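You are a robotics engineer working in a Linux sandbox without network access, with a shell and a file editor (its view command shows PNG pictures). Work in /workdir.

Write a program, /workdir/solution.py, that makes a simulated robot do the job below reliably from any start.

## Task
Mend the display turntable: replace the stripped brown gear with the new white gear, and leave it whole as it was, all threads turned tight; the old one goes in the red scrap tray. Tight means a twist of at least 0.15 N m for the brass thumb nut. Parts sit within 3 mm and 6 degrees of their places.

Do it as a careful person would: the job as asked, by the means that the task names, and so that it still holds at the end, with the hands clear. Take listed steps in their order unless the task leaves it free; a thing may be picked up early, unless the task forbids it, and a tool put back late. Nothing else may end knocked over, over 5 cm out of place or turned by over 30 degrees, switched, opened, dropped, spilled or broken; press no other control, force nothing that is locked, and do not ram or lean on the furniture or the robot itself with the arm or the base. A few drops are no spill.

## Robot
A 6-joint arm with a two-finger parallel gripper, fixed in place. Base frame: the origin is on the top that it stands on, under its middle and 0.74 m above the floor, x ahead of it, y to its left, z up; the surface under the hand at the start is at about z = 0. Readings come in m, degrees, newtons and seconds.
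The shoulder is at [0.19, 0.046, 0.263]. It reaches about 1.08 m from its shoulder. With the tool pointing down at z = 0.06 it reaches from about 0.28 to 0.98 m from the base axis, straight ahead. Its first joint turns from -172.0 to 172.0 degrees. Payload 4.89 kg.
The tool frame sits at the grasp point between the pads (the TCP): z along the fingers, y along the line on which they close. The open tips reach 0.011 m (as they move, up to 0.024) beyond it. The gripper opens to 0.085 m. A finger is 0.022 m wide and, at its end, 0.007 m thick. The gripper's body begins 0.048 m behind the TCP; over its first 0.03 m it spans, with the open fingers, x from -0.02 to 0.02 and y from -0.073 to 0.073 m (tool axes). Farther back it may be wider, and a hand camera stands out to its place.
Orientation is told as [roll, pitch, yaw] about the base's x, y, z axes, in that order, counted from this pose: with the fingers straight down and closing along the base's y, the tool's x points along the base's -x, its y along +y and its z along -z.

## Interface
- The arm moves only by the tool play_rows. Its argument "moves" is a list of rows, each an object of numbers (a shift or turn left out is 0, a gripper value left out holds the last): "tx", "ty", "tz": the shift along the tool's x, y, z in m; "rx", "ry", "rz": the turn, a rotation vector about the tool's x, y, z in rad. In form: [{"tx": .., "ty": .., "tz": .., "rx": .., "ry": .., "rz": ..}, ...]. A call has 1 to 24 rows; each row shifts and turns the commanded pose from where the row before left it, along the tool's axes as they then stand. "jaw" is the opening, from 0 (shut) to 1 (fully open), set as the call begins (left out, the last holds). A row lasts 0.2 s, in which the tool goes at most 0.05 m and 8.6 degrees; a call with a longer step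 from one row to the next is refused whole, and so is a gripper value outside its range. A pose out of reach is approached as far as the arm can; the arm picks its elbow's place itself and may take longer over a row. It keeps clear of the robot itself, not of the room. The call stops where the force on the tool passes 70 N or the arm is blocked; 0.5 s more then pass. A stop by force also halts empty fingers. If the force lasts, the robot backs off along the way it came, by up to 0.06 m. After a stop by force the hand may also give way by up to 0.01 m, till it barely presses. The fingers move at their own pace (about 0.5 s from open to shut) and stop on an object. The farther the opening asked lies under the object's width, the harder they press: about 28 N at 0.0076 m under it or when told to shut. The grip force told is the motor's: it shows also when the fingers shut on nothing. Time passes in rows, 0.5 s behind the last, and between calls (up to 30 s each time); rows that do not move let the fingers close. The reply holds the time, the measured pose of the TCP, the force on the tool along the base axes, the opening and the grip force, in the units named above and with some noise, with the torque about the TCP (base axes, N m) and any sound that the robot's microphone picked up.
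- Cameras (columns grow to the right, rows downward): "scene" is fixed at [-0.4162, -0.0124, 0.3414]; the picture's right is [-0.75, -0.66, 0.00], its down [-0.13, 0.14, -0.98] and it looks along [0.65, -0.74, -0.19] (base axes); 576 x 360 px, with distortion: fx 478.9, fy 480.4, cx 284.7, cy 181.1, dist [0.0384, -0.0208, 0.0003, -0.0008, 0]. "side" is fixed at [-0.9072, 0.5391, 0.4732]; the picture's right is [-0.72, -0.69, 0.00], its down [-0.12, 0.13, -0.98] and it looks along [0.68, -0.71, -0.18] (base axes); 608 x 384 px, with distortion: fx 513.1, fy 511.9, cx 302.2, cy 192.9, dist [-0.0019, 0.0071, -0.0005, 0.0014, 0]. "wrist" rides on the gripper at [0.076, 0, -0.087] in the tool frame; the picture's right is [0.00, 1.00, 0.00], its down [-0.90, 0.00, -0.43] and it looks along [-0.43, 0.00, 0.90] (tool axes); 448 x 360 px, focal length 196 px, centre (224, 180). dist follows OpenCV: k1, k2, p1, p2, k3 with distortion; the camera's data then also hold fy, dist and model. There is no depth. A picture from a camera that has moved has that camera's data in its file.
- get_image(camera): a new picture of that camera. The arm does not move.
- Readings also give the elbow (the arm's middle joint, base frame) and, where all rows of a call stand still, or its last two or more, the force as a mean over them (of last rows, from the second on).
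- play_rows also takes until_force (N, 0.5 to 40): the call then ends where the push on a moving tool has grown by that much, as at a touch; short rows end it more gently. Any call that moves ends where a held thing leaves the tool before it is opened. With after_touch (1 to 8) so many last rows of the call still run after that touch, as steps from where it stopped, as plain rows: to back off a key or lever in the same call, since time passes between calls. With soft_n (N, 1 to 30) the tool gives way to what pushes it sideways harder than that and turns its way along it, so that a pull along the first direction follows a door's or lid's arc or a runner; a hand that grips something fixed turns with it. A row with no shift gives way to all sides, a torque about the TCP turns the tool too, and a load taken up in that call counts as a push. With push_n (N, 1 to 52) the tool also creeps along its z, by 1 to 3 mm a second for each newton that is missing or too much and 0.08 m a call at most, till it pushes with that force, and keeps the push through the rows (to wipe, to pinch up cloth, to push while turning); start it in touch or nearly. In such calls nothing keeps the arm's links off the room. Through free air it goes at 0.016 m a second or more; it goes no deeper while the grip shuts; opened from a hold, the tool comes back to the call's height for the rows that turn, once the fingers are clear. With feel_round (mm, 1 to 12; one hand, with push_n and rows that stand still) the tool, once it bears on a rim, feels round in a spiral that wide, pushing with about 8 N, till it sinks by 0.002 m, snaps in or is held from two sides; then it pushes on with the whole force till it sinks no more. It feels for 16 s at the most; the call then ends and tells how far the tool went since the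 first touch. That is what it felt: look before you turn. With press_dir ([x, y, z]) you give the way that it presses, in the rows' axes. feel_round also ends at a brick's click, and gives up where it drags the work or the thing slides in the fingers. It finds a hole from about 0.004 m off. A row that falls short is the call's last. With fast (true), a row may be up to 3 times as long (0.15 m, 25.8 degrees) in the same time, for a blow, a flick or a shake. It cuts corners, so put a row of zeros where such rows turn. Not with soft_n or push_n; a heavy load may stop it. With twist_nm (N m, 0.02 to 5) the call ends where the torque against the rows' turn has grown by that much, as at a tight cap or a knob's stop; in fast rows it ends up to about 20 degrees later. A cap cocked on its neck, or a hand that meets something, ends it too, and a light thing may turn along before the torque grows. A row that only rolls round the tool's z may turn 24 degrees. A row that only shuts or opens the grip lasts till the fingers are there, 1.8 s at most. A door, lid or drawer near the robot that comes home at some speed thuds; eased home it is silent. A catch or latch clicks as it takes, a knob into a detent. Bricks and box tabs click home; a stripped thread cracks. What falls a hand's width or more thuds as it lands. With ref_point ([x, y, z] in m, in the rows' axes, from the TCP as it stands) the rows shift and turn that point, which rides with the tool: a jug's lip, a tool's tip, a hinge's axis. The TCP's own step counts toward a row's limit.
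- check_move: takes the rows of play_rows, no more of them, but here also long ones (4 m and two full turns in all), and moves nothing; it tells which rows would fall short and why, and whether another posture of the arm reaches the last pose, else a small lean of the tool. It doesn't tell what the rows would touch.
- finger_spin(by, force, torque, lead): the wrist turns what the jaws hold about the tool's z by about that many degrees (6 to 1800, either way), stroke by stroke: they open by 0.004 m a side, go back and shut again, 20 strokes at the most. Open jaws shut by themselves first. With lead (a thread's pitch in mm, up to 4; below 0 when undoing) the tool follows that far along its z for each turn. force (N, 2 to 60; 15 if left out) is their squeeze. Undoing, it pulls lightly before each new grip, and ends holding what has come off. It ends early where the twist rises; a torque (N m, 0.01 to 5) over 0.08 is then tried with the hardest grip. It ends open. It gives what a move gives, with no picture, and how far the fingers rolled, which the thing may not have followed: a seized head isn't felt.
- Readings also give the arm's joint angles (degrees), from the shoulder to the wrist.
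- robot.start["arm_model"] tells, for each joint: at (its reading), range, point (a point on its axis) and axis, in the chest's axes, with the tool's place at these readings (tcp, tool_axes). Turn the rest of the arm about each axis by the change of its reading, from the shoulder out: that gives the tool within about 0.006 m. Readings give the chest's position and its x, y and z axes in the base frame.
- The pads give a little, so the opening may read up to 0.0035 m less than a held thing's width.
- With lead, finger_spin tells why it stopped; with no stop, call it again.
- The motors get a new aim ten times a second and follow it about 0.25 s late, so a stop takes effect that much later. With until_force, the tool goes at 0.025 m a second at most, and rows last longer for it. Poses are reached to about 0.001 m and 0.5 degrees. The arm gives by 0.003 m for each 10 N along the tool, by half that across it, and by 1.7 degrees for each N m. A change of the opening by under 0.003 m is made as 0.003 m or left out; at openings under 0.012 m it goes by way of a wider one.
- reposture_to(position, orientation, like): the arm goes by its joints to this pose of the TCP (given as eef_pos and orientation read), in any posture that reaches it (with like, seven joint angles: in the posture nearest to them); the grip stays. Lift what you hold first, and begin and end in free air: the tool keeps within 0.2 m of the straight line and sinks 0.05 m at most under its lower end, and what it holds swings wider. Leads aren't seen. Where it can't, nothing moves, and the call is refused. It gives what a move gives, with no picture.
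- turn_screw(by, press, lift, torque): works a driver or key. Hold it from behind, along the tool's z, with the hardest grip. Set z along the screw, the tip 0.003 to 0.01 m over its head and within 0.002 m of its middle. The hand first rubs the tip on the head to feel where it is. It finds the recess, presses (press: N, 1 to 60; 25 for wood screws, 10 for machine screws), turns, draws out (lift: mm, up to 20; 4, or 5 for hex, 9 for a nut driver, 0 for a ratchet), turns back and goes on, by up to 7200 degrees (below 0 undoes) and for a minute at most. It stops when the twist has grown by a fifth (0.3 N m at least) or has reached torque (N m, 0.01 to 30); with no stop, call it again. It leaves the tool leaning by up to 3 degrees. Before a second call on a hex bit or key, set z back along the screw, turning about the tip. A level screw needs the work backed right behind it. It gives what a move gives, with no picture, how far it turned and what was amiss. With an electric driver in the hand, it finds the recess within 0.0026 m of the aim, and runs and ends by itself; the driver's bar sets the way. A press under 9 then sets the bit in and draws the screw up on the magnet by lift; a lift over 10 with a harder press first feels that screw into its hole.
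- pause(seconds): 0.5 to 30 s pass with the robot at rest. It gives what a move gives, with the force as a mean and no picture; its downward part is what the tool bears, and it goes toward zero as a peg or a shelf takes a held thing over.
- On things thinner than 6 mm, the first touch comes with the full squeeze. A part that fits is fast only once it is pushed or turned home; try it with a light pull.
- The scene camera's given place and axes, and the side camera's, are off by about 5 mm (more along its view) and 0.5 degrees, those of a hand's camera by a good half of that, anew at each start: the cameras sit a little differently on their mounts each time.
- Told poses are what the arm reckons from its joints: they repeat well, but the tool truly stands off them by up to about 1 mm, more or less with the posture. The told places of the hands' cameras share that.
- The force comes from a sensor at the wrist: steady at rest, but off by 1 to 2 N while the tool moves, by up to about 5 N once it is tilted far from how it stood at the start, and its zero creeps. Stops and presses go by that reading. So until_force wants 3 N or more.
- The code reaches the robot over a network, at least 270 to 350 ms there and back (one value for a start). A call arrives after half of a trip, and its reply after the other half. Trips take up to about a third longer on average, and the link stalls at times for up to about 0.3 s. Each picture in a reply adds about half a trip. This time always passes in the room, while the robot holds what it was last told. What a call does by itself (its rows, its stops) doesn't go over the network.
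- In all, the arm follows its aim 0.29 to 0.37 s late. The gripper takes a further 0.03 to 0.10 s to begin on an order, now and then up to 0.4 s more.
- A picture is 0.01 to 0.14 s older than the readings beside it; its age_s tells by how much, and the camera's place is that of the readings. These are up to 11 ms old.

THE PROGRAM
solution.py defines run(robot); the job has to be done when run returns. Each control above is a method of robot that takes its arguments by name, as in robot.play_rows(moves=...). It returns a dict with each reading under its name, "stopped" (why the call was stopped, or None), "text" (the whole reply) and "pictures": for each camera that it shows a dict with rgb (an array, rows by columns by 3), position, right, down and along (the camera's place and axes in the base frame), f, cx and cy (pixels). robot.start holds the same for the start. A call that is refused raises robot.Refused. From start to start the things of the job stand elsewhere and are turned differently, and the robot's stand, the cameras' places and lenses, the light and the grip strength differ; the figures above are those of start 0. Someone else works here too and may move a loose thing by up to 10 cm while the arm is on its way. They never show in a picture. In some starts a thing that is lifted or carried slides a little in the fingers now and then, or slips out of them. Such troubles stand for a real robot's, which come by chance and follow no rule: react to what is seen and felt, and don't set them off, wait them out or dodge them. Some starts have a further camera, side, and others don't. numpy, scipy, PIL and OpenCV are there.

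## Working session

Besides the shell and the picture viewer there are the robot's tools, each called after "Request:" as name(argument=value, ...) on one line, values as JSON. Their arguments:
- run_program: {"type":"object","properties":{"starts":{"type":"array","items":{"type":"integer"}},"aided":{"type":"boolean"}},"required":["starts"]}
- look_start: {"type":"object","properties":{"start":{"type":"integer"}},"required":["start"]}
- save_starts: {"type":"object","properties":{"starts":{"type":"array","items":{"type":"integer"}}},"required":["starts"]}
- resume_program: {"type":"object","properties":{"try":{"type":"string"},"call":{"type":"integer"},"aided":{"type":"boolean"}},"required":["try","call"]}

Start 0 reads:
t: 0.0
eef_pos: [0.3162, -0.3258, 0.353]
orientation: [0.0, 0.1, 0.1]
wrist_force: [-0.1, 0.0, 0.1]
moment: [0.0, -0.02, 0.0]
opening: 0.0851
grasp_force: 0.0
joint angles: [-70.7, -12.3, 0.0, 114.6, 102.2, 90.1, -70.8]
elbow: [0.0361, 0.0879, 0.678]
chest position: [0.0, -0.0001, 0.263]
chest axes: [[1.0, 0.0004, 0.0], [-0.0004, 1.0, 0.0], [0.0, 0.0, 1.0]]
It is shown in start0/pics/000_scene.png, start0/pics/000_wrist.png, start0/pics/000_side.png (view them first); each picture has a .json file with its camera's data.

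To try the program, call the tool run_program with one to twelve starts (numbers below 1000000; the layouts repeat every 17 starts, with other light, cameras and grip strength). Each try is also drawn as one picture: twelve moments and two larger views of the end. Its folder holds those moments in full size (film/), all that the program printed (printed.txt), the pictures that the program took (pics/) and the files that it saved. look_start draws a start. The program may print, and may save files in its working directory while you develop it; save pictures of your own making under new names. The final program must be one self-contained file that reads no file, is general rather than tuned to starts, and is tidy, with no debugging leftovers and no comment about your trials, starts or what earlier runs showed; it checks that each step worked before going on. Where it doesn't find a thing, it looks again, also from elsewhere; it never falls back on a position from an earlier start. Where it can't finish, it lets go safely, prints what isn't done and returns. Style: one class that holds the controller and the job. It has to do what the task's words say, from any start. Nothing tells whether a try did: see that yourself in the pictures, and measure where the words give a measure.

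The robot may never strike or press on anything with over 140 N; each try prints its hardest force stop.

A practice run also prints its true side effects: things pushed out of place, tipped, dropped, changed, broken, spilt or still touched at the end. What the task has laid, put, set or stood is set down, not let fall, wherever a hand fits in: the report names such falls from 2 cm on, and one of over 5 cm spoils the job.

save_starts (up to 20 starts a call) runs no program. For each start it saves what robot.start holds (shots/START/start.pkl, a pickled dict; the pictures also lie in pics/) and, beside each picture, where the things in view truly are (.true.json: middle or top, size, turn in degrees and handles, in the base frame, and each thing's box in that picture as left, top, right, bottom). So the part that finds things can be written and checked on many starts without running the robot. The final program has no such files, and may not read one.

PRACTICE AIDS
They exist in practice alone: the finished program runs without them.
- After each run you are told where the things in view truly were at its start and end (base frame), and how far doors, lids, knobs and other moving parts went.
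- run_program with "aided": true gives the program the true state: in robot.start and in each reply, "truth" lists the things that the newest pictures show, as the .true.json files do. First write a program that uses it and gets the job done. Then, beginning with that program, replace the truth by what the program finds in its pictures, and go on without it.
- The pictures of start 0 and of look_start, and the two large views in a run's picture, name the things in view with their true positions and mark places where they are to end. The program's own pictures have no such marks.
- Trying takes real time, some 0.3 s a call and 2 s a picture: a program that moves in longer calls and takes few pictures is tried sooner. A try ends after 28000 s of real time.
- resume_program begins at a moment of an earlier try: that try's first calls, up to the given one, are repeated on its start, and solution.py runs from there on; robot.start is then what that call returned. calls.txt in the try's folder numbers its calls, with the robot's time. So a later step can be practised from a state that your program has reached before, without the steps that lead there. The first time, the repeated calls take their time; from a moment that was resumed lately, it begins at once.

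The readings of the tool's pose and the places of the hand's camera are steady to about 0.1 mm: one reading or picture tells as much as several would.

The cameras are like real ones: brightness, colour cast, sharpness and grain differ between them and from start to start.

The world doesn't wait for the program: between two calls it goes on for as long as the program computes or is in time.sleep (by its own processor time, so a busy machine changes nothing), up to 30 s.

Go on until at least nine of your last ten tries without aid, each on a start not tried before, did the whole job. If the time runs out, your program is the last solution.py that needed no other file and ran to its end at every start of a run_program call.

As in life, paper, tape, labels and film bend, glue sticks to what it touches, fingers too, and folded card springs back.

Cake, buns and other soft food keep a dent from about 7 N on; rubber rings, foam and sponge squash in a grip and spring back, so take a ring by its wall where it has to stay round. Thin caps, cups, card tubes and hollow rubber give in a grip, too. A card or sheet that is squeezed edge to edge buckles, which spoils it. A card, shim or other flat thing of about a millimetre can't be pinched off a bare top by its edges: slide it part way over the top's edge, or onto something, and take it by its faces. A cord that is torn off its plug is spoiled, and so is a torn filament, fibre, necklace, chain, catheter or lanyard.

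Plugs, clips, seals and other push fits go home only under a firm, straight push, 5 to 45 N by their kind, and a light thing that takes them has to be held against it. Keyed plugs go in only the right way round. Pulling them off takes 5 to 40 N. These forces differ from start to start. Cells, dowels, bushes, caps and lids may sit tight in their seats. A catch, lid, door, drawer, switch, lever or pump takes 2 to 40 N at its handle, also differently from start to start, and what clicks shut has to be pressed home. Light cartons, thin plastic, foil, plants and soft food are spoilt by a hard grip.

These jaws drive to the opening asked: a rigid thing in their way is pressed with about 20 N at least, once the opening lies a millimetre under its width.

```bash
cd /workdir; ls -laR . | head -50; cat start0/pics/*.json; nproc; python3 -V; pip list 2>/dev/null
```

```text
.:
total 16
drwxr-xr-x  4 agent agent 4096 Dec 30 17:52 .
drwxr-xr-x 22 root  root  4096 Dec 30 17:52 ..
drwxr-xr-x  2 agent agent 4096 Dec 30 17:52 pics
drwxr-xr-x  3 agent agent 4096 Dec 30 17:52 start0

./pics:
total 8
drwxr-xr-x 2 agent agent 4096 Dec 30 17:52 .
drwxr-xr-x 4 agent agent 4096 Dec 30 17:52 ..

./start0:
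total 12
drwxr-xr-x 3 agent agent 4096 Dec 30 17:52 .
drwxr-xr-x 4 agent agent 4096 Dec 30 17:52 ..
drwxr-xr-x 2 agent agent 4096 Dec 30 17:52 pics

./start0/pics:
total 844
drwxr-xr-x 2 agent agent   4096 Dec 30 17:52 .
drwxr-xr-x 3 agent agent   4096 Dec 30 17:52 ..
-rw-r--r-- 1 agent agent    279 Jan  1  1970 000_scene.json
-rw-r--r-- 1 agent agent 285990 Jan  1  1970 000_scene.png
-rw-r--r-- 1 agent agent    278 Jan  1  1970 000_side.json
-rw-r--r-- 1 agent agent 293878 Jan  1  1970 000_side.png
-rw-r--r-- 1 agent agent    197 Jan  1  1970 000_wrist.json
-rw-r--r-- 1 agent agent 258409 Jan  1  1970 000_wrist.png
{"position": [-0.4162, -0.0124, 0.3414], "right": [-0.7499, -0.6616, 0.0], "down": [-0.1253, 0.142, -0.9819], "along": [0.6496, -0.7363, -0.1894], "f": 478.9, "cx": 284.7, "cy": 181.1, "fy": 480.4, "dist": [0.0384, -0.0208, 0.0003, -0.0008, 0], "model": "radial", "age_s": 0.088}{"position": [-0.9072, 0.5391, 0.4732], "right": [-0.7245, -0.6893, 0.0], "down": [-0.1241, 0.1305, -0.9837], "along": [0.678, -0.7127, -0.1801], "f": 513.1, "cx": 302.2, "cy": 192.9, "fy": 511.9, "dist": [-0.0019, 0.0071, -0.0005, 0.0014, 0], "model": "radial", "age_s": 0.087}{"position": [0.2391, -0.3257, 0.4402], "right": [-0.0023, 1.0, -0.002], "down": [0.9038, 0.0029, 0.4278], "along": [0.4278, -0.0008, -0.9038], "f": 195.6, "cx": 224.0, "cy": 180.0, "age_s": 0.036}2
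Python 3.13.15
```

View /workdir/start0/pics/000_scene.png

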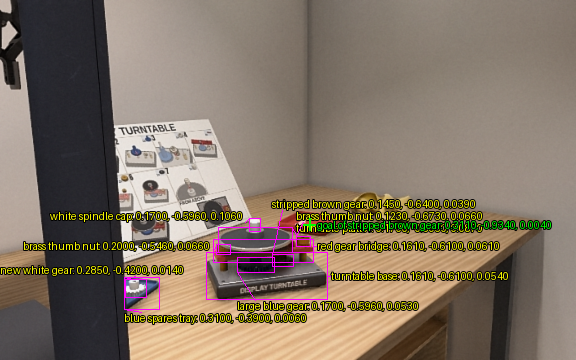

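View /workdir/start0/pics/000_wrist.png

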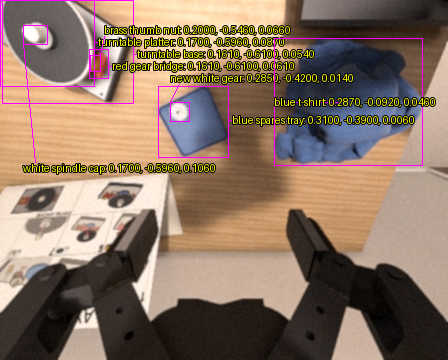

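View /workdir/start0/pics/000_side.png

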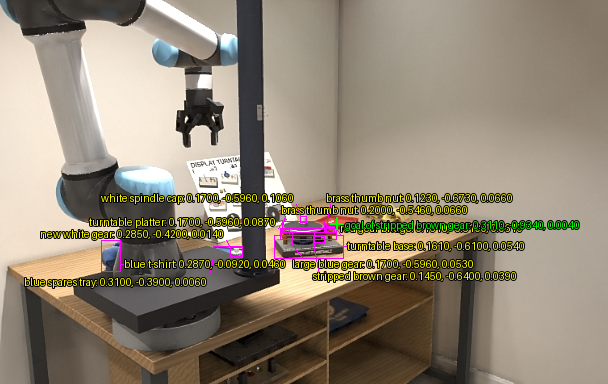

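Request:
save_starts(starts=[0,1,2,3,4,5,6,7,8,9,10,11,12,13,14,15,16])

```text
shots/0: start.pkl, pics/000_scene.true.json, pics/000_wrist.true.json, pics/000_side.true.json
shots/1: start.pkl, pics/000_scene.true.json, pics/000_wrist.true.json, pics/000_side.true.json
shots/2: start.pkl, pics/000_scene.true.json, pics/000_wrist.true.json, pics/000_side.true.json
shots/3: start.pkl, pics/000_scene.true.json, pics/000_wrist.true.json, pics/000_side.true.json
shots/4: start.pkl, pics/000_scene.true.json, pics/000_wrist.true.json, pics/000_side.true.json
shots/5: start.pkl, pics/000_scene.true.json, pics/000_wrist.true.json, pics/000_side.true.json
shots/6: start.pkl, pics/000_scene.true.json, pics/000_wrist.true.json, pics/000_side.true.json
shots/7: start.pkl, pics/000_scene.true.json, pics/000_wrist.true.json, pics/000_side.true.json
shots/8: start.pkl, pics/000_scene.true.json, pics/000_wrist.true.json, pics/000_side.true.json
shots/9: start.pkl, pics/000_scene.true.json, pics/000_wrist.true.json, pics/000_side.true.json
shots/10: start.pkl, pics/000_scene.true.json, pics/000_wrist.true.json, pics/000_side.true.json
shots/11: start.pkl, pics/000_scene.true.json, pics/000_wrist.true.json, pics/000_side.true.json
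shots/12: start.pkl, pics/000_scene.true.json, pics/000_wrist.true.json, pics/000_side.true.json
shots/13: start.pkl, pics/000_scene.true.json, pics/000_wrist.true.json, pics/000_side.true.json
shots/14: start.pkl, pics/000_scene.true.json, pics/000_wrist.true.json, pics/000_side.true.json
shots/15: start.pkl, pics/000_scene.true.json, pics/000_wrist.true.json, pics/000_side.true.json
shots/16: start.pkl, pics/000_scene.true.json, pics/000_wrist.true.json, pics/000_side.true.json
```

```bash
cd /workdir; ls -R shots/0; for c in scene wrist side; do cat shots/0/pics/000_$c.true.json; echo; done; python3 -c "
import pickle
d=pickle.load(open('shots/0/start.pkl','rb'))
for k,v in d.items():
    if k=='pictures':
        for c,p in v.items(): print(c,{a:(b if a!='rgb' else b.shape) for a,b in p.items()})
    else: print(k,v)
"; python3 -c "import cv2,scipy,numpy,PIL;print(cv2.__version__,scipy.__version__,numpy.__version__,PIL.__version__)"; python3 -c "import matplotlib"; python3 -c "import torch"; free -g; which gcc g++ cc
```

```text
shots/0:
pics
start.pkl

shots/0/pics:
000_scene.json
000_scene.png
000_scene.true.json
000_side.json
000_side.png
000_side.true.json
000_wrist.json
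000_wrist.png
000_wrist.true.json
{"time_s": 0.0, "things": [{"name": "turntable base", "centre": [0.161, -0.61, 0.054], "size": [0.194, 0.132, 0.107], "yaw": -121.0, "tilt": 0, "foot_top_z": [0.0, 0.107], "box": [206, 252, 327, 299]}, {"name": "large blue gear", "centre": [0.17, -0.596, 0.053], "size": [0.067, 0.067, 0.049], "yaw": -121.0, "tilt": 0, "foot_top_z": [0.029, 0.078], "box": [237, 257, 274, 272]}, {"name": "new white gear", "centre": [0.285, -0.42, 0.014], "size": [0.039, 0.039, 0.021], "yaw": -150.0, "tilt": 0, "foot_top_z": [0.004, 0.025], "box": [125, 279, 146, 297]}, {"name": "red gear bridge", "centre": [0.161, -0.61, 0.061], "size": [0.176, 0.038, 0.02], "yaw": -121.0, "tilt": 0, "foot_top_z": [0.051, 0.071], "box": [213, 239, 313, 262]}, {"name": "turntable platter", "centre": [0.17, -0.596, 0.087], "size": [0.129, 0.129, 0.018], "yaw": -121.0, "tilt": 0, "foot_top_z": [0.078, 0.096], "box": [218, 227, 292, 252]}, {"name": "brass thumb nut", "centre": [0.2, -0.546, 0.066], "size": [0.025, 0.025, 0.014], "yaw": -121.0, "tilt": 0, "foot_top_z": [0.059, 0.073], "box": [216, 244, 230, 254]}, {"name": "brass thumb nut", "centre": [0.123, -0.673, 0.066], "size": [0.025, 0.025, 0.014], "yaw": -121.0, "tilt": 0, "foot_top_z": [0.059, 0.073], "box": [296, 236, 310, 246]}, {"name": "white spindle cap", "centre": [0.17, -0.596, 0.106], "size": [0.02, 0.02, 0.017], "yaw": -121.0, "tilt": 0, "foot_top_z": [0.097, 0.114], "box": [249, 218, 260, 231]}, {"name": "stripped brown gear", "centre": [0.145, -0.64, 0.039], "size": [0.039, 0.036, 0.021], "yaw": -121.0, "tilt": 0, "foot_top_z": [0.029, 0.05], "box": [272, 254, 293, 266]}, {"name": "red scrap tray", "top": [0.311, -0.934, 0.004], "size": [0.12, 0.12], "yaw": -76.0}, {"name": "blue spares tray", "centre": [0.31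, -0.39, 0.006], "size": [0.12, 0.12, 0.011], "yaw": -66.0, "tilt": 0, "foot_top_z": [0.0, 0.011], "box": [124, 277, 159, 309]}, {"name": "blue t-shirt", "centre": [0.287, -0.092, 0.046], "corners": [[0.155, -0.151, 0.002], [0.391, -0.197, 0.004], [0.378, -0.06, 0.001], [0.215, 0.004, 0.006]], "top_z": 0.143, "own_corners": [[0.293, -0.065, 0.046], [0.195, -0.104, 0.001], [0.272, -0.066, 0.001], [0.353, -0.207, 0.001]], "lies_open": 0.12, "neck": [0.277, -0.123, 0.008]}]}
{"time_s": 0.0, "things": [{"name": "turntable base", "centre": [0.161, -0.61, 0.054], "size": [0.194, 0.132, 0.107], "yaw": -121.0, "tilt": 0, "foot_top_z": [0.0, 0.107], "box": [2, 0, 133, 103]}, {"name": "large blue gear", "centre": [0.17, -0.596, 0.053], "size": [0.067, 0.067, 0.049], "yaw": -121.0, "tilt": 0, "foot_top_z": [0.029, 0.078]}, {"name": "new white gear", "centre": [0.285, -0.42, 0.014], "size": [0.039, 0.039, 0.021], "yaw": -150.0, "tilt": 0, "foot_top_z": [0.004, 0.025], "box": [170, 102, 189, 121]}, {"name": "red gear bridge", "centre": [0.161, -0.61, 0.061], "size": [0.176, 0.038, 0.02], "yaw": -121.0, "tilt": 0, "foot_top_z": [0.051, 0.071], "box": [89, 49, 108, 78]}, {"name": "turntable platter", "centre": [0.17, -0.596, 0.087], "size": [0.129, 0.129, 0.018], "yaw": -121.0, "tilt": 0, "foot_top_z": [0.078, 0.096], "box": [0, 0, 94, 86]}, {"name": "brass thumb nut", "centre": [0.2, -0.546, 0.066], "size": [0.025, 0.025, 0.014], "yaw": -121.0, "tilt": 0, "foot_top_z": [0.059, 0.073], "box": [90, 55, 100, 71]}, {"name": "brass thumb nut", "centre": [0.123, -0.673, 0.066], "size": [0.025, 0.025, 0.014], "yaw": -121.0, "tilt": 0, "foot_top_z": [0.059, 0.073]}, {"name": "white spindle cap", "centre": [0.17, -0.596, 0.106], "size": [0.02, 0.02, 0.017], "yaw": -121.0, "tilt": 0, "foot_top_z":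 [0.097, 0.114], "box": [23, 25, 47, 44]}, {"name": "stripped brown gear", "centre": [0.145, -0.64, 0.039], "size": [0.039, 0.036, 0.021], "yaw": -121.0, "tilt": 0, "foot_top_z": [0.029, 0.05]}, {"name": "red scrap tray", "top": [0.311, -0.934, 0.004], "size": [0.12, 0.12], "yaw": -76.0}, {"name": "blue spares tray", "centre": [0.31, -0.39, 0.006], "size": [0.12, 0.12, 0.011], "yaw": -66.0, "tilt": 0, "foot_top_z": [0.0, 0.011], "box": [158, 86, 228, 157]}, {"name": "blue t-shirt", "centre": [0.287, -0.092, 0.046], "corners": [[0.155, -0.151, 0.002], [0.391, -0.197, 0.004], [0.378, -0.06, 0.001], [0.215, 0.004, 0.006]], "top_z": 0.143, "own_corners": [[0.293, -0.065, 0.046], [0.195, -0.104, 0.001], [0.272, -0.066, 0.001], [0.353, -0.207, 0.001]], "lies_open": 0.12, "neck": [0.277, -0.123, 0.008], "box": [274, 38, 422, 165]}]}
{"time_s": 0.0, "things": [{"name": "turntable base", "centre": [0.161, -0.61, 0.054], "size": [0.194, 0.132, 0.107], "yaw": -121.0, "tilt": 0, "foot_top_z": [0.0, 0.107], "box": [274, 235, 343, 258]}, {"name": "large blue gear", "centre": [0.17, -0.596, 0.053], "size": [0.067, 0.067, 0.049], "yaw": -121.0, "tilt": 0, "foot_top_z": [0.029, 0.078], "box": [292, 232, 314, 245]}, {"name": "new white gear", "centre": [0.285, -0.42, 0.014], "size": [0.039, 0.039, 0.021], "yaw": -150.0, "tilt": 0, "foot_top_z": [0.004, 0.025], "box": [230, 247, 242, 256]}, {"name": "red gear bridge", "centre": [0.161, -0.61, 0.061], "size": [0.176, 0.038, 0.02], "yaw": -121.0, "tilt": 0, "foot_top_z": [0.051, 0.071], "box": [280, 228, 336, 239]}, {"name": "turntable platter", "centre": [0.17, -0.596, 0.087], "size": [0.129, 0.129, 0.018], "yaw": -121.0, "tilt": 0, "foot_top_z": [0.078, 0.096], "box": [282, 221, 324, 232]}, {"name": "brass thumb nut", "centre": [0.2, -0.546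, 0.066], "size": [0.025, 0.025, 0.014], "yaw": -121.0, "tilt": 0, "foot_top_z": [0.059, 0.073], "box": [281, 229, 289, 235]}, {"name": "brass thumb nut", "centre": [0.123, -0.673, 0.066], "size": [0.025, 0.025, 0.014], "yaw": -121.0, "tilt": 0, "foot_top_z": [0.059, 0.073], "box": [326, 226, 334, 232]}, {"name": "white spindle cap", "centre": [0.17, -0.596, 0.106], "size": [0.02, 0.02, 0.017], "yaw": -121.0, "tilt": 0, "foot_top_z": [0.097, 0.114], "box": [300, 216, 306, 222]}, {"name": "stripped brown gear", "centre": [0.145, -0.64, 0.039], "size": [0.039, 0.036, 0.021], "yaw": -121.0, "tilt": 0, "foot_top_z": [0.029, 0.05], "box": [313, 236, 324, 242]}, {"name": "red scrap tray", "top": [0.311, -0.934, 0.004], "size": [0.12, 0.12], "yaw": -76.0}, {"name": "blue spares tray", "centre": [0.31, -0.39, 0.006], "size": [0.12, 0.12, 0.011], "yaw": -66.0, "tilt": 0, "foot_top_z": [0.0, 0.011], "box": [213, 246, 242, 257]}, {"name": "blue t-shirt", "centre": [0.287, -0.092, 0.046], "corners": [[0.155, -0.151, 0.002], [0.391, -0.197, 0.004], [0.378, -0.06, 0.001], [0.215, 0.004, 0.006]], "top_z": 0.143, "own_corners": [[0.293, -0.065, 0.046], [0.195, -0.104, 0.001], [0.272, -0.066, 0.001], [0.353, -0.207, 0.001]], "lies_open": 0.12, "neck": [0.277, -0.123, 0.008], "box": [101, 240, 120, 271]}]}
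stopped None
text t: 0.0
eef_pos: [0.3162, -0.3258, 0.353]
orientation: [0.0, 0.1, 0.1]
wrist_force: [-0.1, 0.0, 0.1]
moment: [0.0, -0.02, 0.0]
opening: 0.0851
grasp_force: 0.0
joint angles: [-70.7, -12.3, 0.0, 114.6, 102.2, 90.1, -70.8]
elbow: [0.0361, 0.0879, 0.678]
chest position: [0.0, -0.0001, 0.263]
chest axes: [[1.0, 0.0004, 0.0], [-0.0004, 1.0, 0.0], [0.0, 0.0, 1.0]]
t 0.0
eef_pos [0.3162, -0.3258, 0.353]
orientation [0.0, 0.1, 0.1]
wrist_force [-0.1, 0.0, 0.1]
moment [0.0, -0.02, 0.0]
opening 0.0851
grasp_force 0.0
joint angles [-70.7, -12.3, 0.0, 114.6, 102.2, 90.1, -70.8]
elbow [0.0361, 0.0879, 0.678]
chest position [0.0, -0.0001, 0.263]
chest axes [[1.0, 0.0004, 0.0], [-0.0004, 1.0, 0.0], [0.0, 0.0, 1.0]]
scene {'position': array([-0.4162, -0.0124,  0.3414]), 'right': array([-0.7499, -0.6616,  0.    ]), 'down': array([-0.1253,  0.142 , -0.9819]), 'along': array([ 0.6496, -0.7363, -0.1894]), 'f': 478.9, 'cx': 284.7, 'cy': 181.1, 'fy': 480.4, 'dist': array([ 0.0384, -0.0208,  0.0003, -0.0008,  0.    ]), 'model': 'radial', 'age_s': 0.088, 'rgb': (360, 576, 3)}
wrist {'position': array([ 0.2391, -0.3257,  0.4402]), 'right': array([-0.0023,  1.    , -0.002 ]), 'down': array([0.9038, 0.0029, 0.4278]), 'along': array([ 4.278e-01, -8.000e-04, -9.038e-01]), 'f': 195.6, 'cx': 224.0, 'cy': 180.0, 'age_s': 0.036, 'rgb': (360, 448, 3)}
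side {'position': array([-0.9072,  0.5391,  0.4732]), 'right': array([-0.7245, -0.6893,  0.    ]), 'down': array([-0.1241,  0.1305, -0.9837]), 'along': array([ 0.678 , -0.7127, -0.1801]), 'f': 513.1, 'cx': 302.2, 'cy': 192.9, 'fy': 511.9, 'dist': array([-0.0019,  0.0071, -0.0005,  0.0014,  0.    ]), 'model': 'radial', 'age_s': 0.087, 'rgb': (384, 608, 3)}
arm_model {'at': [-70.66, -12.34, 0.0, 114.57, 102.22, 90.06, -70.77], 'range': [[-170.0, 170.0], [-95.0, 112.0], [0.0, 0.0], [2.0, 164.0], [-66.0, 273.0], [-170.0, 170.0], [-175.0, 175.0]], 'point': [[0.06, 0.0, 0.0], [0.1902, 0.0457, 0.0], [0.1902, 0.0457, 0.0], [0.0365, 0.088, 0.4152], [0.1634, -0.2735, 0.3322], [0.2832, -0.2314, 0.3322], [0.3162, -0.3258, 0.2322]], 'axis': [[0.0, 0.0, 1.0], [0.9436, 0.3311, 0.0], [0.0, 0.0, 0.0], [0.9436, 0.3311, 0.0], [-0.9436, -0.3311, 0.0], [-0.3311, 0.9436, 0.0002], [-0.0011, -0.0001, -1.0]], 'slides': [False, False, False, False, False, False, False], 'tcp': [0.3161, -0.3258, 0.0901], 'tool_axes': [[-1.0, -0.0018, 0.0011], [-0.0018, 1.0, -0.0001], [-0.0011, -0.0001, -1.0]]}
4.12.0 1.16.1 2.3.5 12.3.0
               total        used        free      shared  buff/cache   available
Mem:               3           0           3           0           0           3
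Swap:              0           0           0Traceback (most recent call last):
  File "<string>", line 1, in <module>
    import matplotlib
ModuleNotFoundError: No module named 'matplotlib'
Traceback (most recent call last):
  File "<string>", line 1, in <module>
    import torch
ModuleNotFoundError: No module named 'torch'
which: no gcc in (/usr/local/sbin:/usr/local/bin:/usr/sbin:/usr/bin:/sbin:/bin)
which: no g++ in (/usr/local/sbin:/usr/local/bin:/usr/sbin:/usr/bin:/sbin:/bin)
which: no cc in (/usr/local/sbin:/usr/local/bin:/usr/sbin:/usr/bin:/sbin:/bin)
```

```bash
cd /workdir; python3 -c "
import json,pickle
for s in range(17):
    d=pickle.load(open(f'shots/{s}/start.pkl','rb'))
    print('==',s,d['eef_pos'],d['orientation'],d['joint angles'],d['chest position'],d['chest axes'][0], {c:(p['position'].round(2).tolist(),p['rgb'].shape,p['f']) for c,p in d['pictures'].items()})
    seen={}
    for c in ['scene','wrist','side']:
        for t in json.load(open(f'shots/{s}/pics/000_{c}.true.json'))['things']:
            seen[(t['name'],str(t.get('centre',t.get('top'))))]=t
    for k,t in seen.items(): print('   ',t['name'],t.get('centre',t.get('top')),t.get('size'),t.get('yaw'),t.get('foot_top_z'))
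"
mkdir -p tmp; python3 -c "
from PIL import Image
for cam in ['scene','wrist','side']:
    ims=[Image.open(f'shots/{s}/pics/000_{cam}.png') for s in range(17)]
    for part in range(2):
        W=Image.new('RGB',(3*640,3*400))
        for i,im in enumerate(ims[part*9:part*9+9]): W.paste(im,((i%3)*640,(i//3)*400))
        W.save(f'tmp/{cam}{part}.png')
"
```

```text
== 0 [0.3162, -0.3258, 0.353] [0.0, 0.1, 0.1] [-70.7, -12.3, 0.0, 114.6, 102.2, 90.1, -70.8] [0.0, -0.0001, 0.263] [1.0, 0.0004, 0.0] {'scene': ([-0.42, -0.01, 0.34], (360, 576, 3), 478.9), 'wrist': ([0.24, -0.33, 0.44], (360, 448, 3), 195.6), 'side': ([-0.91, 0.54, 0.47], (384, 608, 3), 513.1)}
    turntable base [0.161, -0.61, 0.054] [0.194, 0.132, 0.107] -121.0 [0.0, 0.107]
    large blue gear [0.17, -0.596, 0.053] [0.067, 0.067, 0.049] -121.0 [0.029, 0.078]
    new white gear [0.285, -0.42, 0.014] [0.039, 0.039, 0.021] -150.0 [0.004, 0.025]
    red gear bridge [0.161, -0.61, 0.061] [0.176, 0.038, 0.02] -121.0 [0.051, 0.071]
    turntable platter [0.17, -0.596, 0.087] [0.129, 0.129, 0.018] -121.0 [0.078, 0.096]
    brass thumb nut [0.2, -0.546, 0.066] [0.025, 0.025, 0.014] -121.0 [0.059, 0.073]
    brass thumb nut [0.123, -0.673, 0.066] [0.025, 0.025, 0.014] -121.0 [0.059, 0.073]
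    white spindle cap [0.17, -0.596, 0.106] [0.02, 0.02, 0.017] -121.0 [0.097, 0.114]
    stripped brown gear [0.145, -0.64, 0.039] [0.039, 0.036, 0.021] -121.0 [0.029, 0.05]
    red scrap tray [0.311, -0.934, 0.004] [0.12, 0.12] -76.0 None
    blue spares tray [0.31, -0.39, 0.006] [0.12, 0.12, 0.011] -66.0 [0.0, 0.011]
    blue t-shirt [0.287, -0.092, 0.046] None None None
== 1 [0.4165, -0.2102, 0.2882] [-0.1, 0.0, 0.0] [-49.4, -9.5, 0.0, 122.3, 112.9, 90.0, -49.4] [0.0, -0.0, 0.2629] [1.0, 0.0, 0.0] {'scene': ([0.26, 0.29, 0.36], (360, 576, 3), 478.9), 'wrist': ([0.34, -0.21, 0.37], (360, 448, 3), 195.6), 'side': ([-0.54, 0.28, 0.66], (384, 608, 3), 513.1)}
    turntable base [0.287, -0.618, 0.054] [0.194, 0.132, 0.107] -132.0 [0.0, 0.107]
    large blue gear [0.297, -0.606, 0.053] [0.067, 0.067, 0.049] -132.0 [0.029, 0.078]
    new white gear [0.311, -0.338, 0.014] [0.039, 0.039, 0.021] -178.0 [0.004, 0.025]
    red gear bridge [0.287, -0.618, 0.061] [0.176, 0.038, 0.02] -132.0 [0.051, 0.071]
    turntable platter [0.297, -0.606, 0.087] [0.129, 0.129, 0.018] -132.0 [0.078, 0.096]
    brass thumb nut [0.336, -0.563, 0.066] [0.025, 0.025, 0.014] -132.0 [0.059, 0.073]
    brass thumb nut [0.237, -0.673, 0.066] [0.025, 0.025, 0.014] -132.0 [0.059, 0.073]
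    white spindle cap [0.297, -0.606, 0.106] [0.02, 0.02, 0.017] -132.0 [0.097, 0.114]
    stripped brown gear [0.265, -0.645, 0.039] [0.039, 0.036, 0.021] -132.0 [0.029, 0.05]
    red scrap tray [0.27, -0.87, 0.004] [0.12, 0.12] -85.0 None
    blue t-shirt [0.287, -0.092, 0.046] None None None
    blue spares tray [0.339, -0.364, 0.006] [0.12, 0.12, 0.011] -90.0 [0.0, 0.011]
== 2 [0.0303, -0.4525, 0.2851] [0.0, 0.0, 0.0] [-111.0, -3.3, 0.0, 117.4, 114.1, 90.0, -110.9] [-0.0001, 0.0002, 0.263] [1.0, 0.0, 0.0] {'scene': ([0.36, 0.49, 0.46], (360, 576, 3), 478.9), 'wrist': ([-0.05, -0.45, 0.37], (360, 448, 3), 195.6), 'side': ([-0.74, 0.54, 0.55], (384, 608, 3), 513.1)}
    turntable base [0.294, -0.69, 0.054] [0.194, 0.132, 0.107] -49.0 [0.0, 0.107]
    large blue gear [0.283, -0.677, 0.053] [0.067, 0.067, 0.049] -49.0 [0.029, 0.078]
    new white gear [0.303, -0.389, 0.014] [0.039, 0.039, 0.021] -37.0 [0.004, 0.025]
    red gear bridge [0.294, -0.69, 0.061] [0.176, 0.038, 0.02] -49.0 [0.051, 0.071]
    turntable platter [0.283, -0.677, 0.087] [0.129, 0.129, 0.018] -49.0 [0.078, 0.096]
    brass thumb nut [0.245, -0.634, 0.066] [0.025, 0.025, 0.014] -49.0 [0.059, 0.073]
    brass thumb nut [0.342, -0.745, 0.066] [0.025, 0.025, 0.014] -49.0 [0.059, 0.073]
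    white spindle cap [0.283, -0.677, 0.106] [0.02, 0.02, 0.017] -49.0 [0.097, 0.114]
    stripped brown gear [0.317, -0.715, 0.039] [0.039, 0.036, 0.021] -49.0 [0.029, 0.05]
    red scrap tray [0.343, -0.909, 0.004] [0.12, 0.12] -100.0 None
    blue spares tray [0.331, -0.381, 0.006] [0.12, 0.12, 0.011] -122.0 [0.0, 0.011]
== 3 [0.173, -0.4674, 0.3628] [-0.1, 0.0, -0.1] [-92.6, -2.9, 0.0, 105.1, 102.3, 90.0, -92.5] [-0.0, 0.0, 0.263] [1.0, 0.0, 0.0] {'scene': ([-0.53, -1.1, 0.32], (360, 576, 3), 478.9), 'wrist': ([0.1, -0.47, 0.45], (360, 448, 3), 195.6), 'side': ([0.05, 0.11, 0.51], (384, 608, 3), 513.1)}
    turntable base [0.163, -0.613, 0.054] [0.194, 0.132, 0.107] -104.0 [0.0, 0.107]
    large blue gear [0.167, -0.597, 0.053] [0.067, 0.067, 0.049] -104.0 [0.029, 0.078]
    new white gear [0.291, -0.392, 0.014] [0.039, 0.039, 0.021] -102.0 [0.004, 0.025]
    red gear bridge [0.163, -0.613, 0.061] [0.176, 0.038, 0.02] -104.0 [0.051, 0.071]
    turntable platter [0.167, -0.597, 0.087] [0.129, 0.129, 0.018] -104.0 [0.078, 0.096]
    brass thumb nut [0.181, -0.541, 0.066] [0.025, 0.025, 0.014] -104.0 [0.059, 0.073]
    brass thumb nut [0.146, -0.685, 0.066] [0.025, 0.025, 0.014] -104.0 [0.059, 0.073]
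    white spindle cap [0.167, -0.597, 0.106] [0.02, 0.02, 0.017] -104.0 [0.097, 0.114]
    stripped brown gear [0.157, -0.647, 0.039] [0.039, 0.036, 0.021] -104.0 [0.029, 0.05]
    red scrap tray [0.271, -0.904, 0.004] [0.12, 0.12] -103.0 None
    blue spares tray [0.307, -0.372, 0.006] [0.12, 0.12, 0.011] -83.0 [0.0, 0.011]
== 4 [0.5253, 0.1361, 0.3411] [0.0, -0.1, 0.0] [0.2, -1.7, 0.0, 107.2, 105.7, 90.0, 0.2] [-0.0, -0.0, 0.2629] [1.0, 0.0, 0.0] {'scene': ([0.06, -0.4, 0.34], (360, 576, 3), 478.9), 'wrist': ([0.45, 0.14, 0.43], (360, 448, 3), 195.6), 'side': ([-0.43, -0.92, 0.59], (384, 608, 3), 513.1)}
    turntable base [0.659, 0.209, 0.054] [0.194, 0.132, 0.107] -2.0 [0.0, 0.107]
    large blue gear [0.643, 0.209, 0.053] [0.067, 0.067, 0.049] -2.0 [0.029, 0.078]
    new white gear [0.35, 0.331, 0.014] [0.039, 0.039, 0.021] -92.0 [0.004, 0.025]
    red gear bridge [0.659, 0.209, 0.061] [0.176, 0.038, 0.02] -2.0 [0.051, 0.071]
    turntable platter [0.643, 0.209, 0.087] [0.129, 0.129, 0.018] -2.0 [0.078, 0.096]
    brass thumb nut [0.585, 0.211, 0.066] [0.025, 0.025, 0.014] -2.0 [0.059, 0.073]
    brass thumb nut [0.733, 0.206, 0.066] [0.025, 0.025, 0.014] -2.0 [0.059, 0.073]
    white spindle cap [0.643, 0.209, 0.106] [0.02, 0.02, 0.017] -2.0 [0.097, 0.114]
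    stripped brown gear [0.694, 0.209, 0.039] [0.039, 0.036, 0.021] -2.0 [0.029, 0.05]
    red scrap tray [0.868, 0.306, 0.004] [0.12, 0.12] 10.0 None
    blue spares tray [0.375, 0.309, 0.006] [0.12, 0.12, 0.011] 7.0 [0.0, 0.011]
== 5 [0.1378, -0.4158, 0.3895] [0.0, 0.0, 0.0] [-97.9, -11.9, 0.0, 108.8, 96.9, 90.0, -97.9] [0.0001, 0.0001, 0.2631] [1.0, 0.0, 0.0] {'scene': ([-0.04, 0.22, 0.63], (360, 576, 3), 478.9), 'wrist': ([0.06, -0.42, 0.48], (360, 448, 3), 195.6), 'side': ([-0.36, -1.08, 0.33], (384, 608, 3), 513.1)}
    turntable base [0.282, -0.468, 0.054] [0.194, 0.132, 0.107] -146.0 [0.0, 0.107]
    large blue gear [0.295, -0.459, 0.053] [0.067, 0.067, 0.049] -146.0 [0.029, 0.078]
    new white gear [0.316, -0.191, 0.014] [0.039, 0.039, 0.021] -60.0 [0.004, 0.025]
    red gear bridge [0.282, -0.468, 0.061] [0.176, 0.038, 0.02] -146.0 [0.051, 0.071]
    turntable platter [0.295, -0.459, 0.087] [0.129, 0.129, 0.018] -146.0 [0.078, 0.096]
    brass thumb nut [0.343, -0.427, 0.066] [0.025, 0.025, 0.014] -146.0 [0.059, 0.073]
    brass thumb nut [0.221, -0.51, 0.066] [0.025, 0.025, 0.014] -146.0 [0.059, 0.073]
    white spindle cap [0.295, -0.459, 0.106] [0.02, 0.02, 0.017] -146.0 [0.097, 0.114]
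    stripped brown gear [0.254, -0.489, 0.039] [0.039, 0.036, 0.021] -146.0 [0.029, 0.05]
    red scrap tray [0.309, -0.703, 0.004] [0.12, 0.12] -80.0 None
== 6 [0.0178, -0.5301, 0.3051] [-0.1, 0.0, 0.0] [-109.1, 6.4, 0.0, 104.2, 110.7, 90.0, -109.1] [0.0001, 0.0001, 0.263] [1.0, 0.0, 0.0] {'scene': ([-0.1, -0.94, 0.82], (360, 576, 3), 417.7), 'wrist': ([-0.06, -0.53, 0.39], (360, 448, 3), 195.6), 'side': ([0.53, 0.29, 0.31], (384, 608, 3), 504.9)}
    turntable base [0.245, -0.534, 0.054] [0.194, 0.132, 0.107] -117.0 [0.0, 0.107]
    large blue gear [0.252, -0.519, 0.053] [0.067, 0.067, 0.049] -117.0 [0.029, 0.078]
    new white gear [0.296, -0.178, 0.014] [0.039, 0.039, 0.021] -167.0 [0.004, 0.025]
    red gear bridge [0.245, -0.534, 0.061] [0.176, 0.038, 0.02] -117.0 [0.051, 0.071]
    turntable platter [0.252, -0.519, 0.087] [0.129, 0.129, 0.018] -117.0 [0.078, 0.096]
    brass thumb nut [0.279, -0.468, 0.066] [0.025, 0.025, 0.014] -117.0 [0.059, 0.073]
    brass thumb nut [0.211, -0.599, 0.066] [0.025, 0.025, 0.014] -117.0 [0.059, 0.073]
    white spindle cap [0.252, -0.519, 0.106] [0.02, 0.02, 0.017] -117.0 [0.097, 0.114]
    stripped brown gear [0.23, -0.565, 0.039] [0.039, 0.036, 0.021] -117.0 [0.029, 0.05]
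    red scrap tray [0.293, -0.746, 0.004] [0.12, 0.12] -89.0 None
== 7 [0.0604, -0.5136, 0.3289] [-0.1, 0.0, 0.3] [-105.1, 2.9, 0.0, 104.4, 107.4, 90.0, -105.4] [-0.0, 0.0001, 0.263] [1.0, 0.0004, 0.0] {'scene': ([-0.12, -1.16, 0.88], (360, 576, 3), 478.9), 'wrist': ([-0.02, -0.51, 0.42], (360, 448, 3), 195.6), 'side': ([0.48, 0.13, 0.38], (384, 608, 3), 504.5)}
    turntable base [0.193, -0.59, 0.054] [0.194, 0.132, 0.107] -68.0 [0.0, 0.107]
    large blue gear [0.187, -0.575, 0.053] [0.067, 0.067, 0.049] -68.0 [0.029, 0.078]
    new white gear [0.339, -0.389, 0.014] [0.039, 0.039, 0.021] 113.0 [0.004, 0.025]
    red gear bridge [0.193, -0.59, 0.061] [0.176, 0.038, 0.02] -68.0 [0.051, 0.071]
    turntable platter [0.187, -0.575, 0.087] [0.129, 0.129, 0.018] -68.0 [0.078, 0.096]
    brass thumb nut [0.165, -0.521, 0.066] [0.025, 0.025, 0.014] -68.0 [0.059, 0.073]
    brass thumb nut [0.22, -0.658, 0.066] [0.025, 0.025, 0.014] -68.0 [0.059, 0.073]
    white spindle cap [0.187, -0.575, 0.106] [0.02, 0.02, 0.017] -68.0 [0.097, 0.114]
    stripped brown gear [0.207, -0.621, 0.039] [0.039, 0.036, 0.021] -68.0 [0.029, 0.05]
    red scrap tray [0.355, -0.934, 0.004] [0.12, 0.12] -127.0 None
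    blue spares tray [0.328, -0.371, 0.006] [0.12, 0.12, 0.011] -52.0 [0.0, 0.011]
== 8 [0.2689, -0.4282, 0.3866] [0.0, 0.0, 0.0] [-80.3, -4.2, 0.0, 102.7, 98.6, 90.0, -80.3] [-0.0002, 0.0, 0.2631] [1.0, 0.0, 0.0] {'scene': ([-0.07, -1.26, 0.7], (360, 576, 3), 388.6), 'wrist': ([0.19, -0.43, 0.47], (360, 448, 3), 195.6), 'side': ([0.45, 0.14, 0.32], (384, 608, 3), 450.3)}
    turntable base [0.334, -0.703, 0.054] [0.194, 0.132, 0.107] -71.0 [0.0, 0.107]
    large blue gear [0.329, -0.688, 0.053] [0.067, 0.067, 0.049] -71.0 [0.029, 0.078]
    new white gear [0.323, -0.362, 0.014] [0.039, 0.039, 0.021] -75.0 [0.004, 0.025]
    red gear bridge [0.334, -0.703, 0.061] [0.176, 0.038, 0.02] -71.0 [0.051, 0.071]
    turntable platter [0.329, -0.688, 0.087] [0.129, 0.129, 0.018] -71.0 [0.078, 0.096]
    brass thumb nut [0.31, -0.633, 0.066] [0.025, 0.025, 0.014] -71.0 [0.059, 0.073]
    brass thumb nut [0.359, -0.773, 0.066] [0.025, 0.025, 0.014] -71.0 [0.059, 0.073]
    white spindle cap [0.329, -0.688, 0.106] [0.02, 0.02, 0.017] -71.0 [0.097, 0.114]
    stripped brown gear [0.347, -0.735, 0.039] [0.039, 0.036, 0.021] -71.0 [0.029, 0.05]
    red scrap tray [0.277, -0.928, 0.004] [0.12, 0.12] -102.0 None
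    blue spares tray [0.293, -0.372, 0.006] [0.12, 0.12, 0.011] -71.0 [0.0, 0.011]
    turntable leaflet [0.559, -0.584, 0.133] [0.42, 0.193, 0.265] -93.0 [0.0, 0.265]
== 9 [-0.0489, -0.5684, 0.3119] [-0.1, 0.0, 0.0] [-114.3, 12.4, 0.0, 96.1, 108.6, 90.0, -114.3] [0.0, -0.0001, 0.2629] [1.0, 0.0004, 0.0] {'scene': ([-0.34, -1.06, 0.59], (360, 576, 3), 478.9), 'wrist': ([-0.12, -0.57, 0.4], (360, 448, 3), 195.6), 'side': ([0.39, 0.21, 0.52], (384, 608, 3), 479.1)}
    turntable base [0.257, -0.559, 0.054] [0.194, 0.132, 0.107] -76.0 [0.0, 0.107]
    large blue gear [0.253, -0.543, 0.053] [0.067, 0.067, 0.049] -76.0 [0.029, 0.078]
    new white gear [0.302, -0.275, 0.014] [0.039, 0.039, 0.021] -86.0 [0.004, 0.025]
    red gear bridge [0.257, -0.559, 0.061] [0.176, 0.038, 0.02] -76.0 [0.051, 0.071]
    turntable platter [0.253, -0.543, 0.087] [0.129, 0.129, 0.018] -76.0 [0.078, 0.096]
    brass thumb nut [0.239, -0.487, 0.066] [0.025, 0.025, 0.014] -76.0 [0.059, 0.073]
    brass thumb nut [0.275, -0.631, 0.066] [0.025, 0.025, 0.014] -76.0 [0.059, 0.073]
    white spindle cap [0.253, -0.543, 0.106] [0.02, 0.02, 0.017] -76.0 [0.097, 0.114]
    stripped brown gear [0.267, -0.592, 0.039] [0.039, 0.036, 0.021] -76.0 [0.029, 0.05]
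    red scrap tray [0.319, -0.791, 0.004] [0.12, 0.12] -98.0 None
== 10 [0.3882, -0.3244, 0.3584] [0.0, 0.0, 0.0] [-61.6, -5.5, 0.0, 108.1, 102.6, 90.0, -61.6] [0.0, -0.0001, 0.263] [1.0, 0.0004, 0.0] {'scene': ([-0.02, -1.13, 0.87], (360, 576, 3), 394.4), 'wrist': ([0.31, -0.32, 0.45], (360, 448, 3), 195.6), 'side': ([-0.47, -0.07, 0.35], (384, 608, 3), 513.1)}
    turntable base [0.15, -0.575, 0.054] [0.194, 0.132, 0.107] -69.0 [0.0, 0.107]
    large blue gear [0.145, -0.56, 0.053] [0.067, 0.067, 0.049] -69.0 [0.029, 0.078]
    new white gear [0.295, -0.365, 0.014] [0.039, 0.039, 0.021] 95.0 [0.004, 0.025]
    red gear bridge [0.15, -0.575, 0.061] [0.176, 0.038, 0.02] -69.0 [0.051, 0.071]
    turntable platter [0.145, -0.56, 0.087] [0.129, 0.129, 0.018] -69.0 [0.078, 0.096]
    brass thumb nut [0.124, -0.506, 0.066] [0.025, 0.025, 0.014] -69.0 [0.059, 0.073]
    brass thumb nut [0.177, -0.644, 0.066] [0.025, 0.025, 0.014] -69.0 [0.059, 0.073]
    white spindle cap [0.145, -0.56, 0.106] [0.02, 0.02, 0.017] -69.0 [0.097, 0.114]
    stripped brown gear [0.164, -0.607, 0.039] [0.039, 0.036, 0.021] -69.0 [0.029, 0.05]
    red scrap tray [0.338, -0.857, 0.004] [0.12, 0.12] -118.0 None
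    blue spares tray [0.268, -0.349, 0.006] [0.12, 0.12, 0.011] -81.0 [0.0, 0.011]
    blue t-shirt [0.287, -0.092, 0.046] None None None
    turntable leaflet [0.557, -0.596, 0.133] [0.42, 0.193, 0.265] -86.0 [0.0, 0.265]
== 11 [-0.0946, -0.7705, 0.263] [0.0, 0.0, 0.0] [-111.2, 42.8, 0.0, 57.5, 100.3, 90.0, -111.2] [-0.0, -0.0001, 0.2629] [1.0, 0.0004, 0.0] {'scene': ([-0.25, -1.1, 0.64], (360, 576, 3), 478.9), 'wrist': ([-0.17, -0.77, 0.35], (360, 448, 3), 195.6), 'side': ([-0.46, 0.04, 0.4], (384, 608, 3), 513.1)}
    turntable base [0.308, -0.476, 0.054] [0.194, 0.132, 0.107] -82.0 [0.0, 0.107]
    large blue gear [0.306, -0.46, 0.053] [0.067, 0.067, 0.049] -82.0 [0.029, 0.078]
    new white gear [0.301, -0.21, 0.014] [0.039, 0.039, 0.021] -56.0 [0.004, 0.025]
    red gear bridge [0.308, -0.476, 0.061] [0.176, 0.038, 0.02] -82.0 [0.051, 0.071]
    turntable platter [0.306, -0.46, 0.087] [0.129, 0.129, 0.018] -82.0 [0.078, 0.096]
    brass thumb nut [0.319, -0.549, 0.066] [0.025, 0.025, 0.014] -82.0 [0.059, 0.073]
    white spindle cap [0.306, -0.46, 0.106] [0.02, 0.02, 0.017] -82.0 [0.097, 0.114]
    stripped brown gear [0.315, -0.51, 0.039] [0.039, 0.036, 0.021] -82.0 [0.029, 0.05]
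    red scrap tray [0.278, -0.752, 0.004] [0.12, 0.12] -105.0 None
== 12 [0.3272, -0.3878, 0.3161] [0.0, 0.0, 0.1] [-72.0, -2.5, 0.0, 111.8, 109.3, 90.0, -72.0] [0.0, -0.0001, 0.2629] [1.0, 0.0004, 0.0] {'scene': ([-0.1, -1.2, 0.7], (360, 576, 3), 413.7), 'wrist': ([0.25, -0.39, 0.4], (360, 448, 3), 195.6), 'side': ([0.47, 0.86, 0.52], (384, 608, 3), 513.1)}
    turntable base [0.331, -0.676, 0.054] [0.194, 0.132, 0.107] -61.0 [0.0, 0.107]
    large blue gear [0.323, -0.662, 0.053] [0.067, 0.067, 0.049] -61.0 [0.029, 0.078]
    new white gear [0.298, -0.373, 0.014] [0.039, 0.039, 0.021] -111.0 [0.004, 0.025]
    red gear bridge [0.331, -0.676, 0.061] [0.176, 0.038, 0.02] -61.0 [0.051, 0.071]
    turntable platter [0.323, -0.662, 0.087] [0.129, 0.129, 0.018] -61.0 [0.078, 0.096]
    brass thumb nut [0.295, -0.611, 0.066] [0.025, 0.025, 0.014] -61.0 [0.059, 0.073]
    brass thumb nut [0.367, -0.74, 0.066] [0.025, 0.025, 0.014] -61.0 [0.059, 0.073]
    white spindle cap [0.323, -0.662, 0.106] [0.02, 0.02, 0.017] -61.0 [0.097, 0.114]
    stripped brown gear [0.349, -0.705, 0.039] [0.039, 0.036, 0.021] -61.0 [0.029, 0.05]
    red scrap tray [0.279, -0.921, 0.004] [0.12, 0.12] -91.0 None
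    blue spares tray [0.329, -0.384, 0.006] [0.12, 0.12, 0.011] -64.0 [0.0, 0.011]
    blue t-shirt [0.287, -0.092, 0.046] None None None
    turntable leaflet [0.571, -0.686, 0.133] [0.42, 0.193, 0.265] -90.0 [0.0, 0.265]
== 13 [0.5929, -0.1757, 0.2864] [0.0, 0.0, 0.0] [-32.1, 11.3, 0.0, 101.4, 112.6, 90.0, -32.1] [-0.0001, -0.0001, 0.263] [1.0, 0.0, 0.0] {'scene': ([1.2, -0.02, 0.85], (360, 576, 3), 412.6), 'wrist': ([0.52, -0.18, 0.37], (360, 448, 3), 195.6), 'side': ([0.04, -0.43, 0.53], (384, 608, 3), 513.1)}
    turntable base [0.652, 0.206, 0.054] [0.194, 0.132, 0.107] 42.0 [0.0, 0.107]
    large blue gear [0.64, 0.195, 0.053] [0.067, 0.067, 0.049] 42.0 [0.029, 0.078]
    new white gear [0.351, 0.353, 0.014] [0.039, 0.039, 0.021] 142.0 [0.004, 0.025]
    red gear bridge [0.652, 0.206, 0.061] [0.176, 0.038, 0.02] 42.0 [0.051, 0.071]
    turntable platter [0.64, 0.195, 0.087] [0.129, 0.129, 0.018] 42.0 [0.078, 0.096]
    brass thumb nut [0.597, 0.157, 0.066] [0.025, 0.025, 0.014] 42.0 [0.059, 0.073]
    brass thumb nut [0.707, 0.255, 0.066] [0.025, 0.025, 0.014] 42.0 [0.059, 0.073]
    white spindle cap [0.64, 0.195, 0.106] [0.02, 0.02, 0.017] 42.0 [0.097, 0.114]
    stripped brown gear [0.677, 0.23, 0.039] [0.039, 0.036, 0.021] 42.0 [0.029, 0.05]
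    red scrap tray [0.873, 0.302, 0.004] [0.12, 0.12] -12.0 None
== 14 [0.4701, -0.2599, 0.3132] [0.0, 0.0, 0.0] [-48.4, -0.3, 0.0, 110.1, 109.8, 90.0, -48.4] [-0.0001, -0.0001, 0.263] [1.0, 0.0, 0.0] {'scene': ([-0.07, -1.21, 0.78], (360, 576, 3), 392.8), 'wrist': ([0.39, -0.26, 0.4], (360, 448, 3), 195.6), 'side': ([0.4, 0.25, 0.4], (384, 608, 3), 513.1)}
    turntable base [0.193, -0.631, 0.054] [0.194, 0.132, 0.107] -86.0 [0.0, 0.107]
    large blue gear [0.192, -0.615, 0.053] [0.067, 0.067, 0.049] -86.0 [0.029, 0.078]
    new white gear [0.357, -0.44, 0.014] [0.039, 0.039, 0.021] 122.0 [0.004, 0.025]
    red gear bridge [0.193, -0.631, 0.061] [0.176, 0.038, 0.02] -86.0 [0.051, 0.071]
    turntable platter [0.192, -0.615, 0.087] [0.129, 0.129, 0.018] -86.0 [0.078, 0.096]
    brass thumb nut [0.188, -0.557, 0.066] [0.025, 0.025, 0.014] -86.0 [0.059, 0.073]
    brass thumb nut [0.198, -0.705, 0.066] [0.025, 0.025, 0.014] -86.0 [0.059, 0.073]
    white spindle cap [0.192, -0.615, 0.106] [0.02, 0.02, 0.017] -86.0 [0.097, 0.114]
    stripped brown gear [0.197, -0.665, 0.039] [0.039, 0.036, 0.021] -86.0 [0.029, 0.05]
    red scrap tray [0.268, -0.869, 0.004] [0.12, 0.12] -75.0 None
    blue t-shirt [0.287, -0.092, 0.046] None None None
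    blue spares tray [0.339, -0.434, 0.006] [0.12, 0.12, 0.011] -96.0 [0.0, 0.011]
    turntable leaflet [0.53, -0.587, 0.133] [0.42, 0.193, 0.265] -89.0 [0.0, 0.265]
== 15 [0.1718, -0.5855, 0.374] [-0.1, 0.0, 0.0] [-92.2, 12.7, 0.0, 86.3, 99.1, 90.0, -92.2] [0.0, -0.0002, 0.2629] [1.0, 0.0, 0.0] {'scene': ([0.52, 0.12, 0.64], (360, 576, 3), 380.0), 'wrist': ([0.1, -0.59, 0.46], (360, 448, 3), 195.6), 'side': ([-0.44, -0.06, 0.44], (384, 608, 3), 513.1)}
    turntable base [0.209, -0.512, 0.054] [0.194, 0.132, 0.107] -30.0 [0.0, 0.107]
    large blue gear [0.195, -0.504, 0.053] [0.067, 0.067, 0.049] -30.0 [0.029, 0.078]
    new white gear [0.333, -0.217, 0.014] [0.039, 0.039, 0.021] 133.0 [0.004, 0.025]
    red gear bridge [0.209, -0.512, 0.061] [0.176, 0.038, 0.02] -30.0 [0.051, 0.071]
    turntable platter [0.195, -0.504, 0.087] [0.129, 0.129, 0.018] -30.0 [0.078, 0.096]
    brass thumb nut [0.145, -0.474, 0.066] [0.025, 0.025, 0.014] -30.0 [0.059, 0.073]
    brass thumb nut [0.273, -0.549, 0.066] [0.025, 0.025, 0.014] -30.0 [0.059, 0.073]
    white spindle cap [0.195, -0.504, 0.106] [0.02, 0.02, 0.017] -30.0 [0.097, 0.114]
    stripped brown gear [0.239, -0.528, 0.039] [0.039, 0.036, 0.021] -30.0 [0.029, 0.05]
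    red scrap tray [0.27, -0.72, 0.004] [0.12, 0.12] -94.0 None
    red scrap tray [0.27, -0.72, 0.011] [0.13, 0.13, 0.022] -94.0 [0.0, 0.022]
== 16 [0.0589, -0.4507, 0.2845] [0.0, -0.1, 0.0] [-107.5, -3.7, 0.0, 117.9, 114.2, 89.9, -107.5] [0.0002, 0.0, 0.263] [1.0, 0.0, 0.0] {'scene': ([0.09, -1.08, 0.82], (360, 576, 3), 415.5), 'wrist': ([-0.02, -0.45, 0.37], (360, 448, 3), 195.6), 'side': ([0.42, 0.27, 0.31], (384, 608, 3), 513.1)}
    turntable base [0.308, -0.521, 0.054] [0.194, 0.132, 0.107] -96.0 [0.0, 0.107]
    large blue gear [0.309, -0.505, 0.053] [0.067, 0.067, 0.049] -96.0 [0.029, 0.078]
    new white gear [0.273, -0.26, 0.014] [0.039, 0.039, 0.021] -126.0 [0.004, 0.025]
    red gear bridge [0.308, -0.521, 0.061] [0.176, 0.038, 0.02] -96.0 [0.051, 0.071]
    turntable platter [0.309, -0.505, 0.087] [0.129, 0.129, 0.018] -96.0 [0.078, 0.096]
    brass thumb nut [0.315, -0.447, 0.066] [0.025, 0.025, 0.014] -96.0 [0.059, 0.073]
    brass thumb nut [0.3, -0.594, 0.066] [0.025, 0.025, 0.014] -96.0 [0.059, 0.073]
    white spindle cap [0.309, -0.505, 0.106] [0.02, 0.02, 0.017] -96.0 [0.097, 0.114]
    stripped brown gear [0.306, -0.555, 0.039] [0.039, 0.036, 0.021] -96.0 [0.029, 0.05]
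    red scrap tray [0.341, -0.784, 0.004] [0.12, 0.12] -75.0 None
    blue spares tray [0.295, -0.232, 0.006] [0.12, 0.12, 0.011] -82.0 [0.0, 0.011]
```

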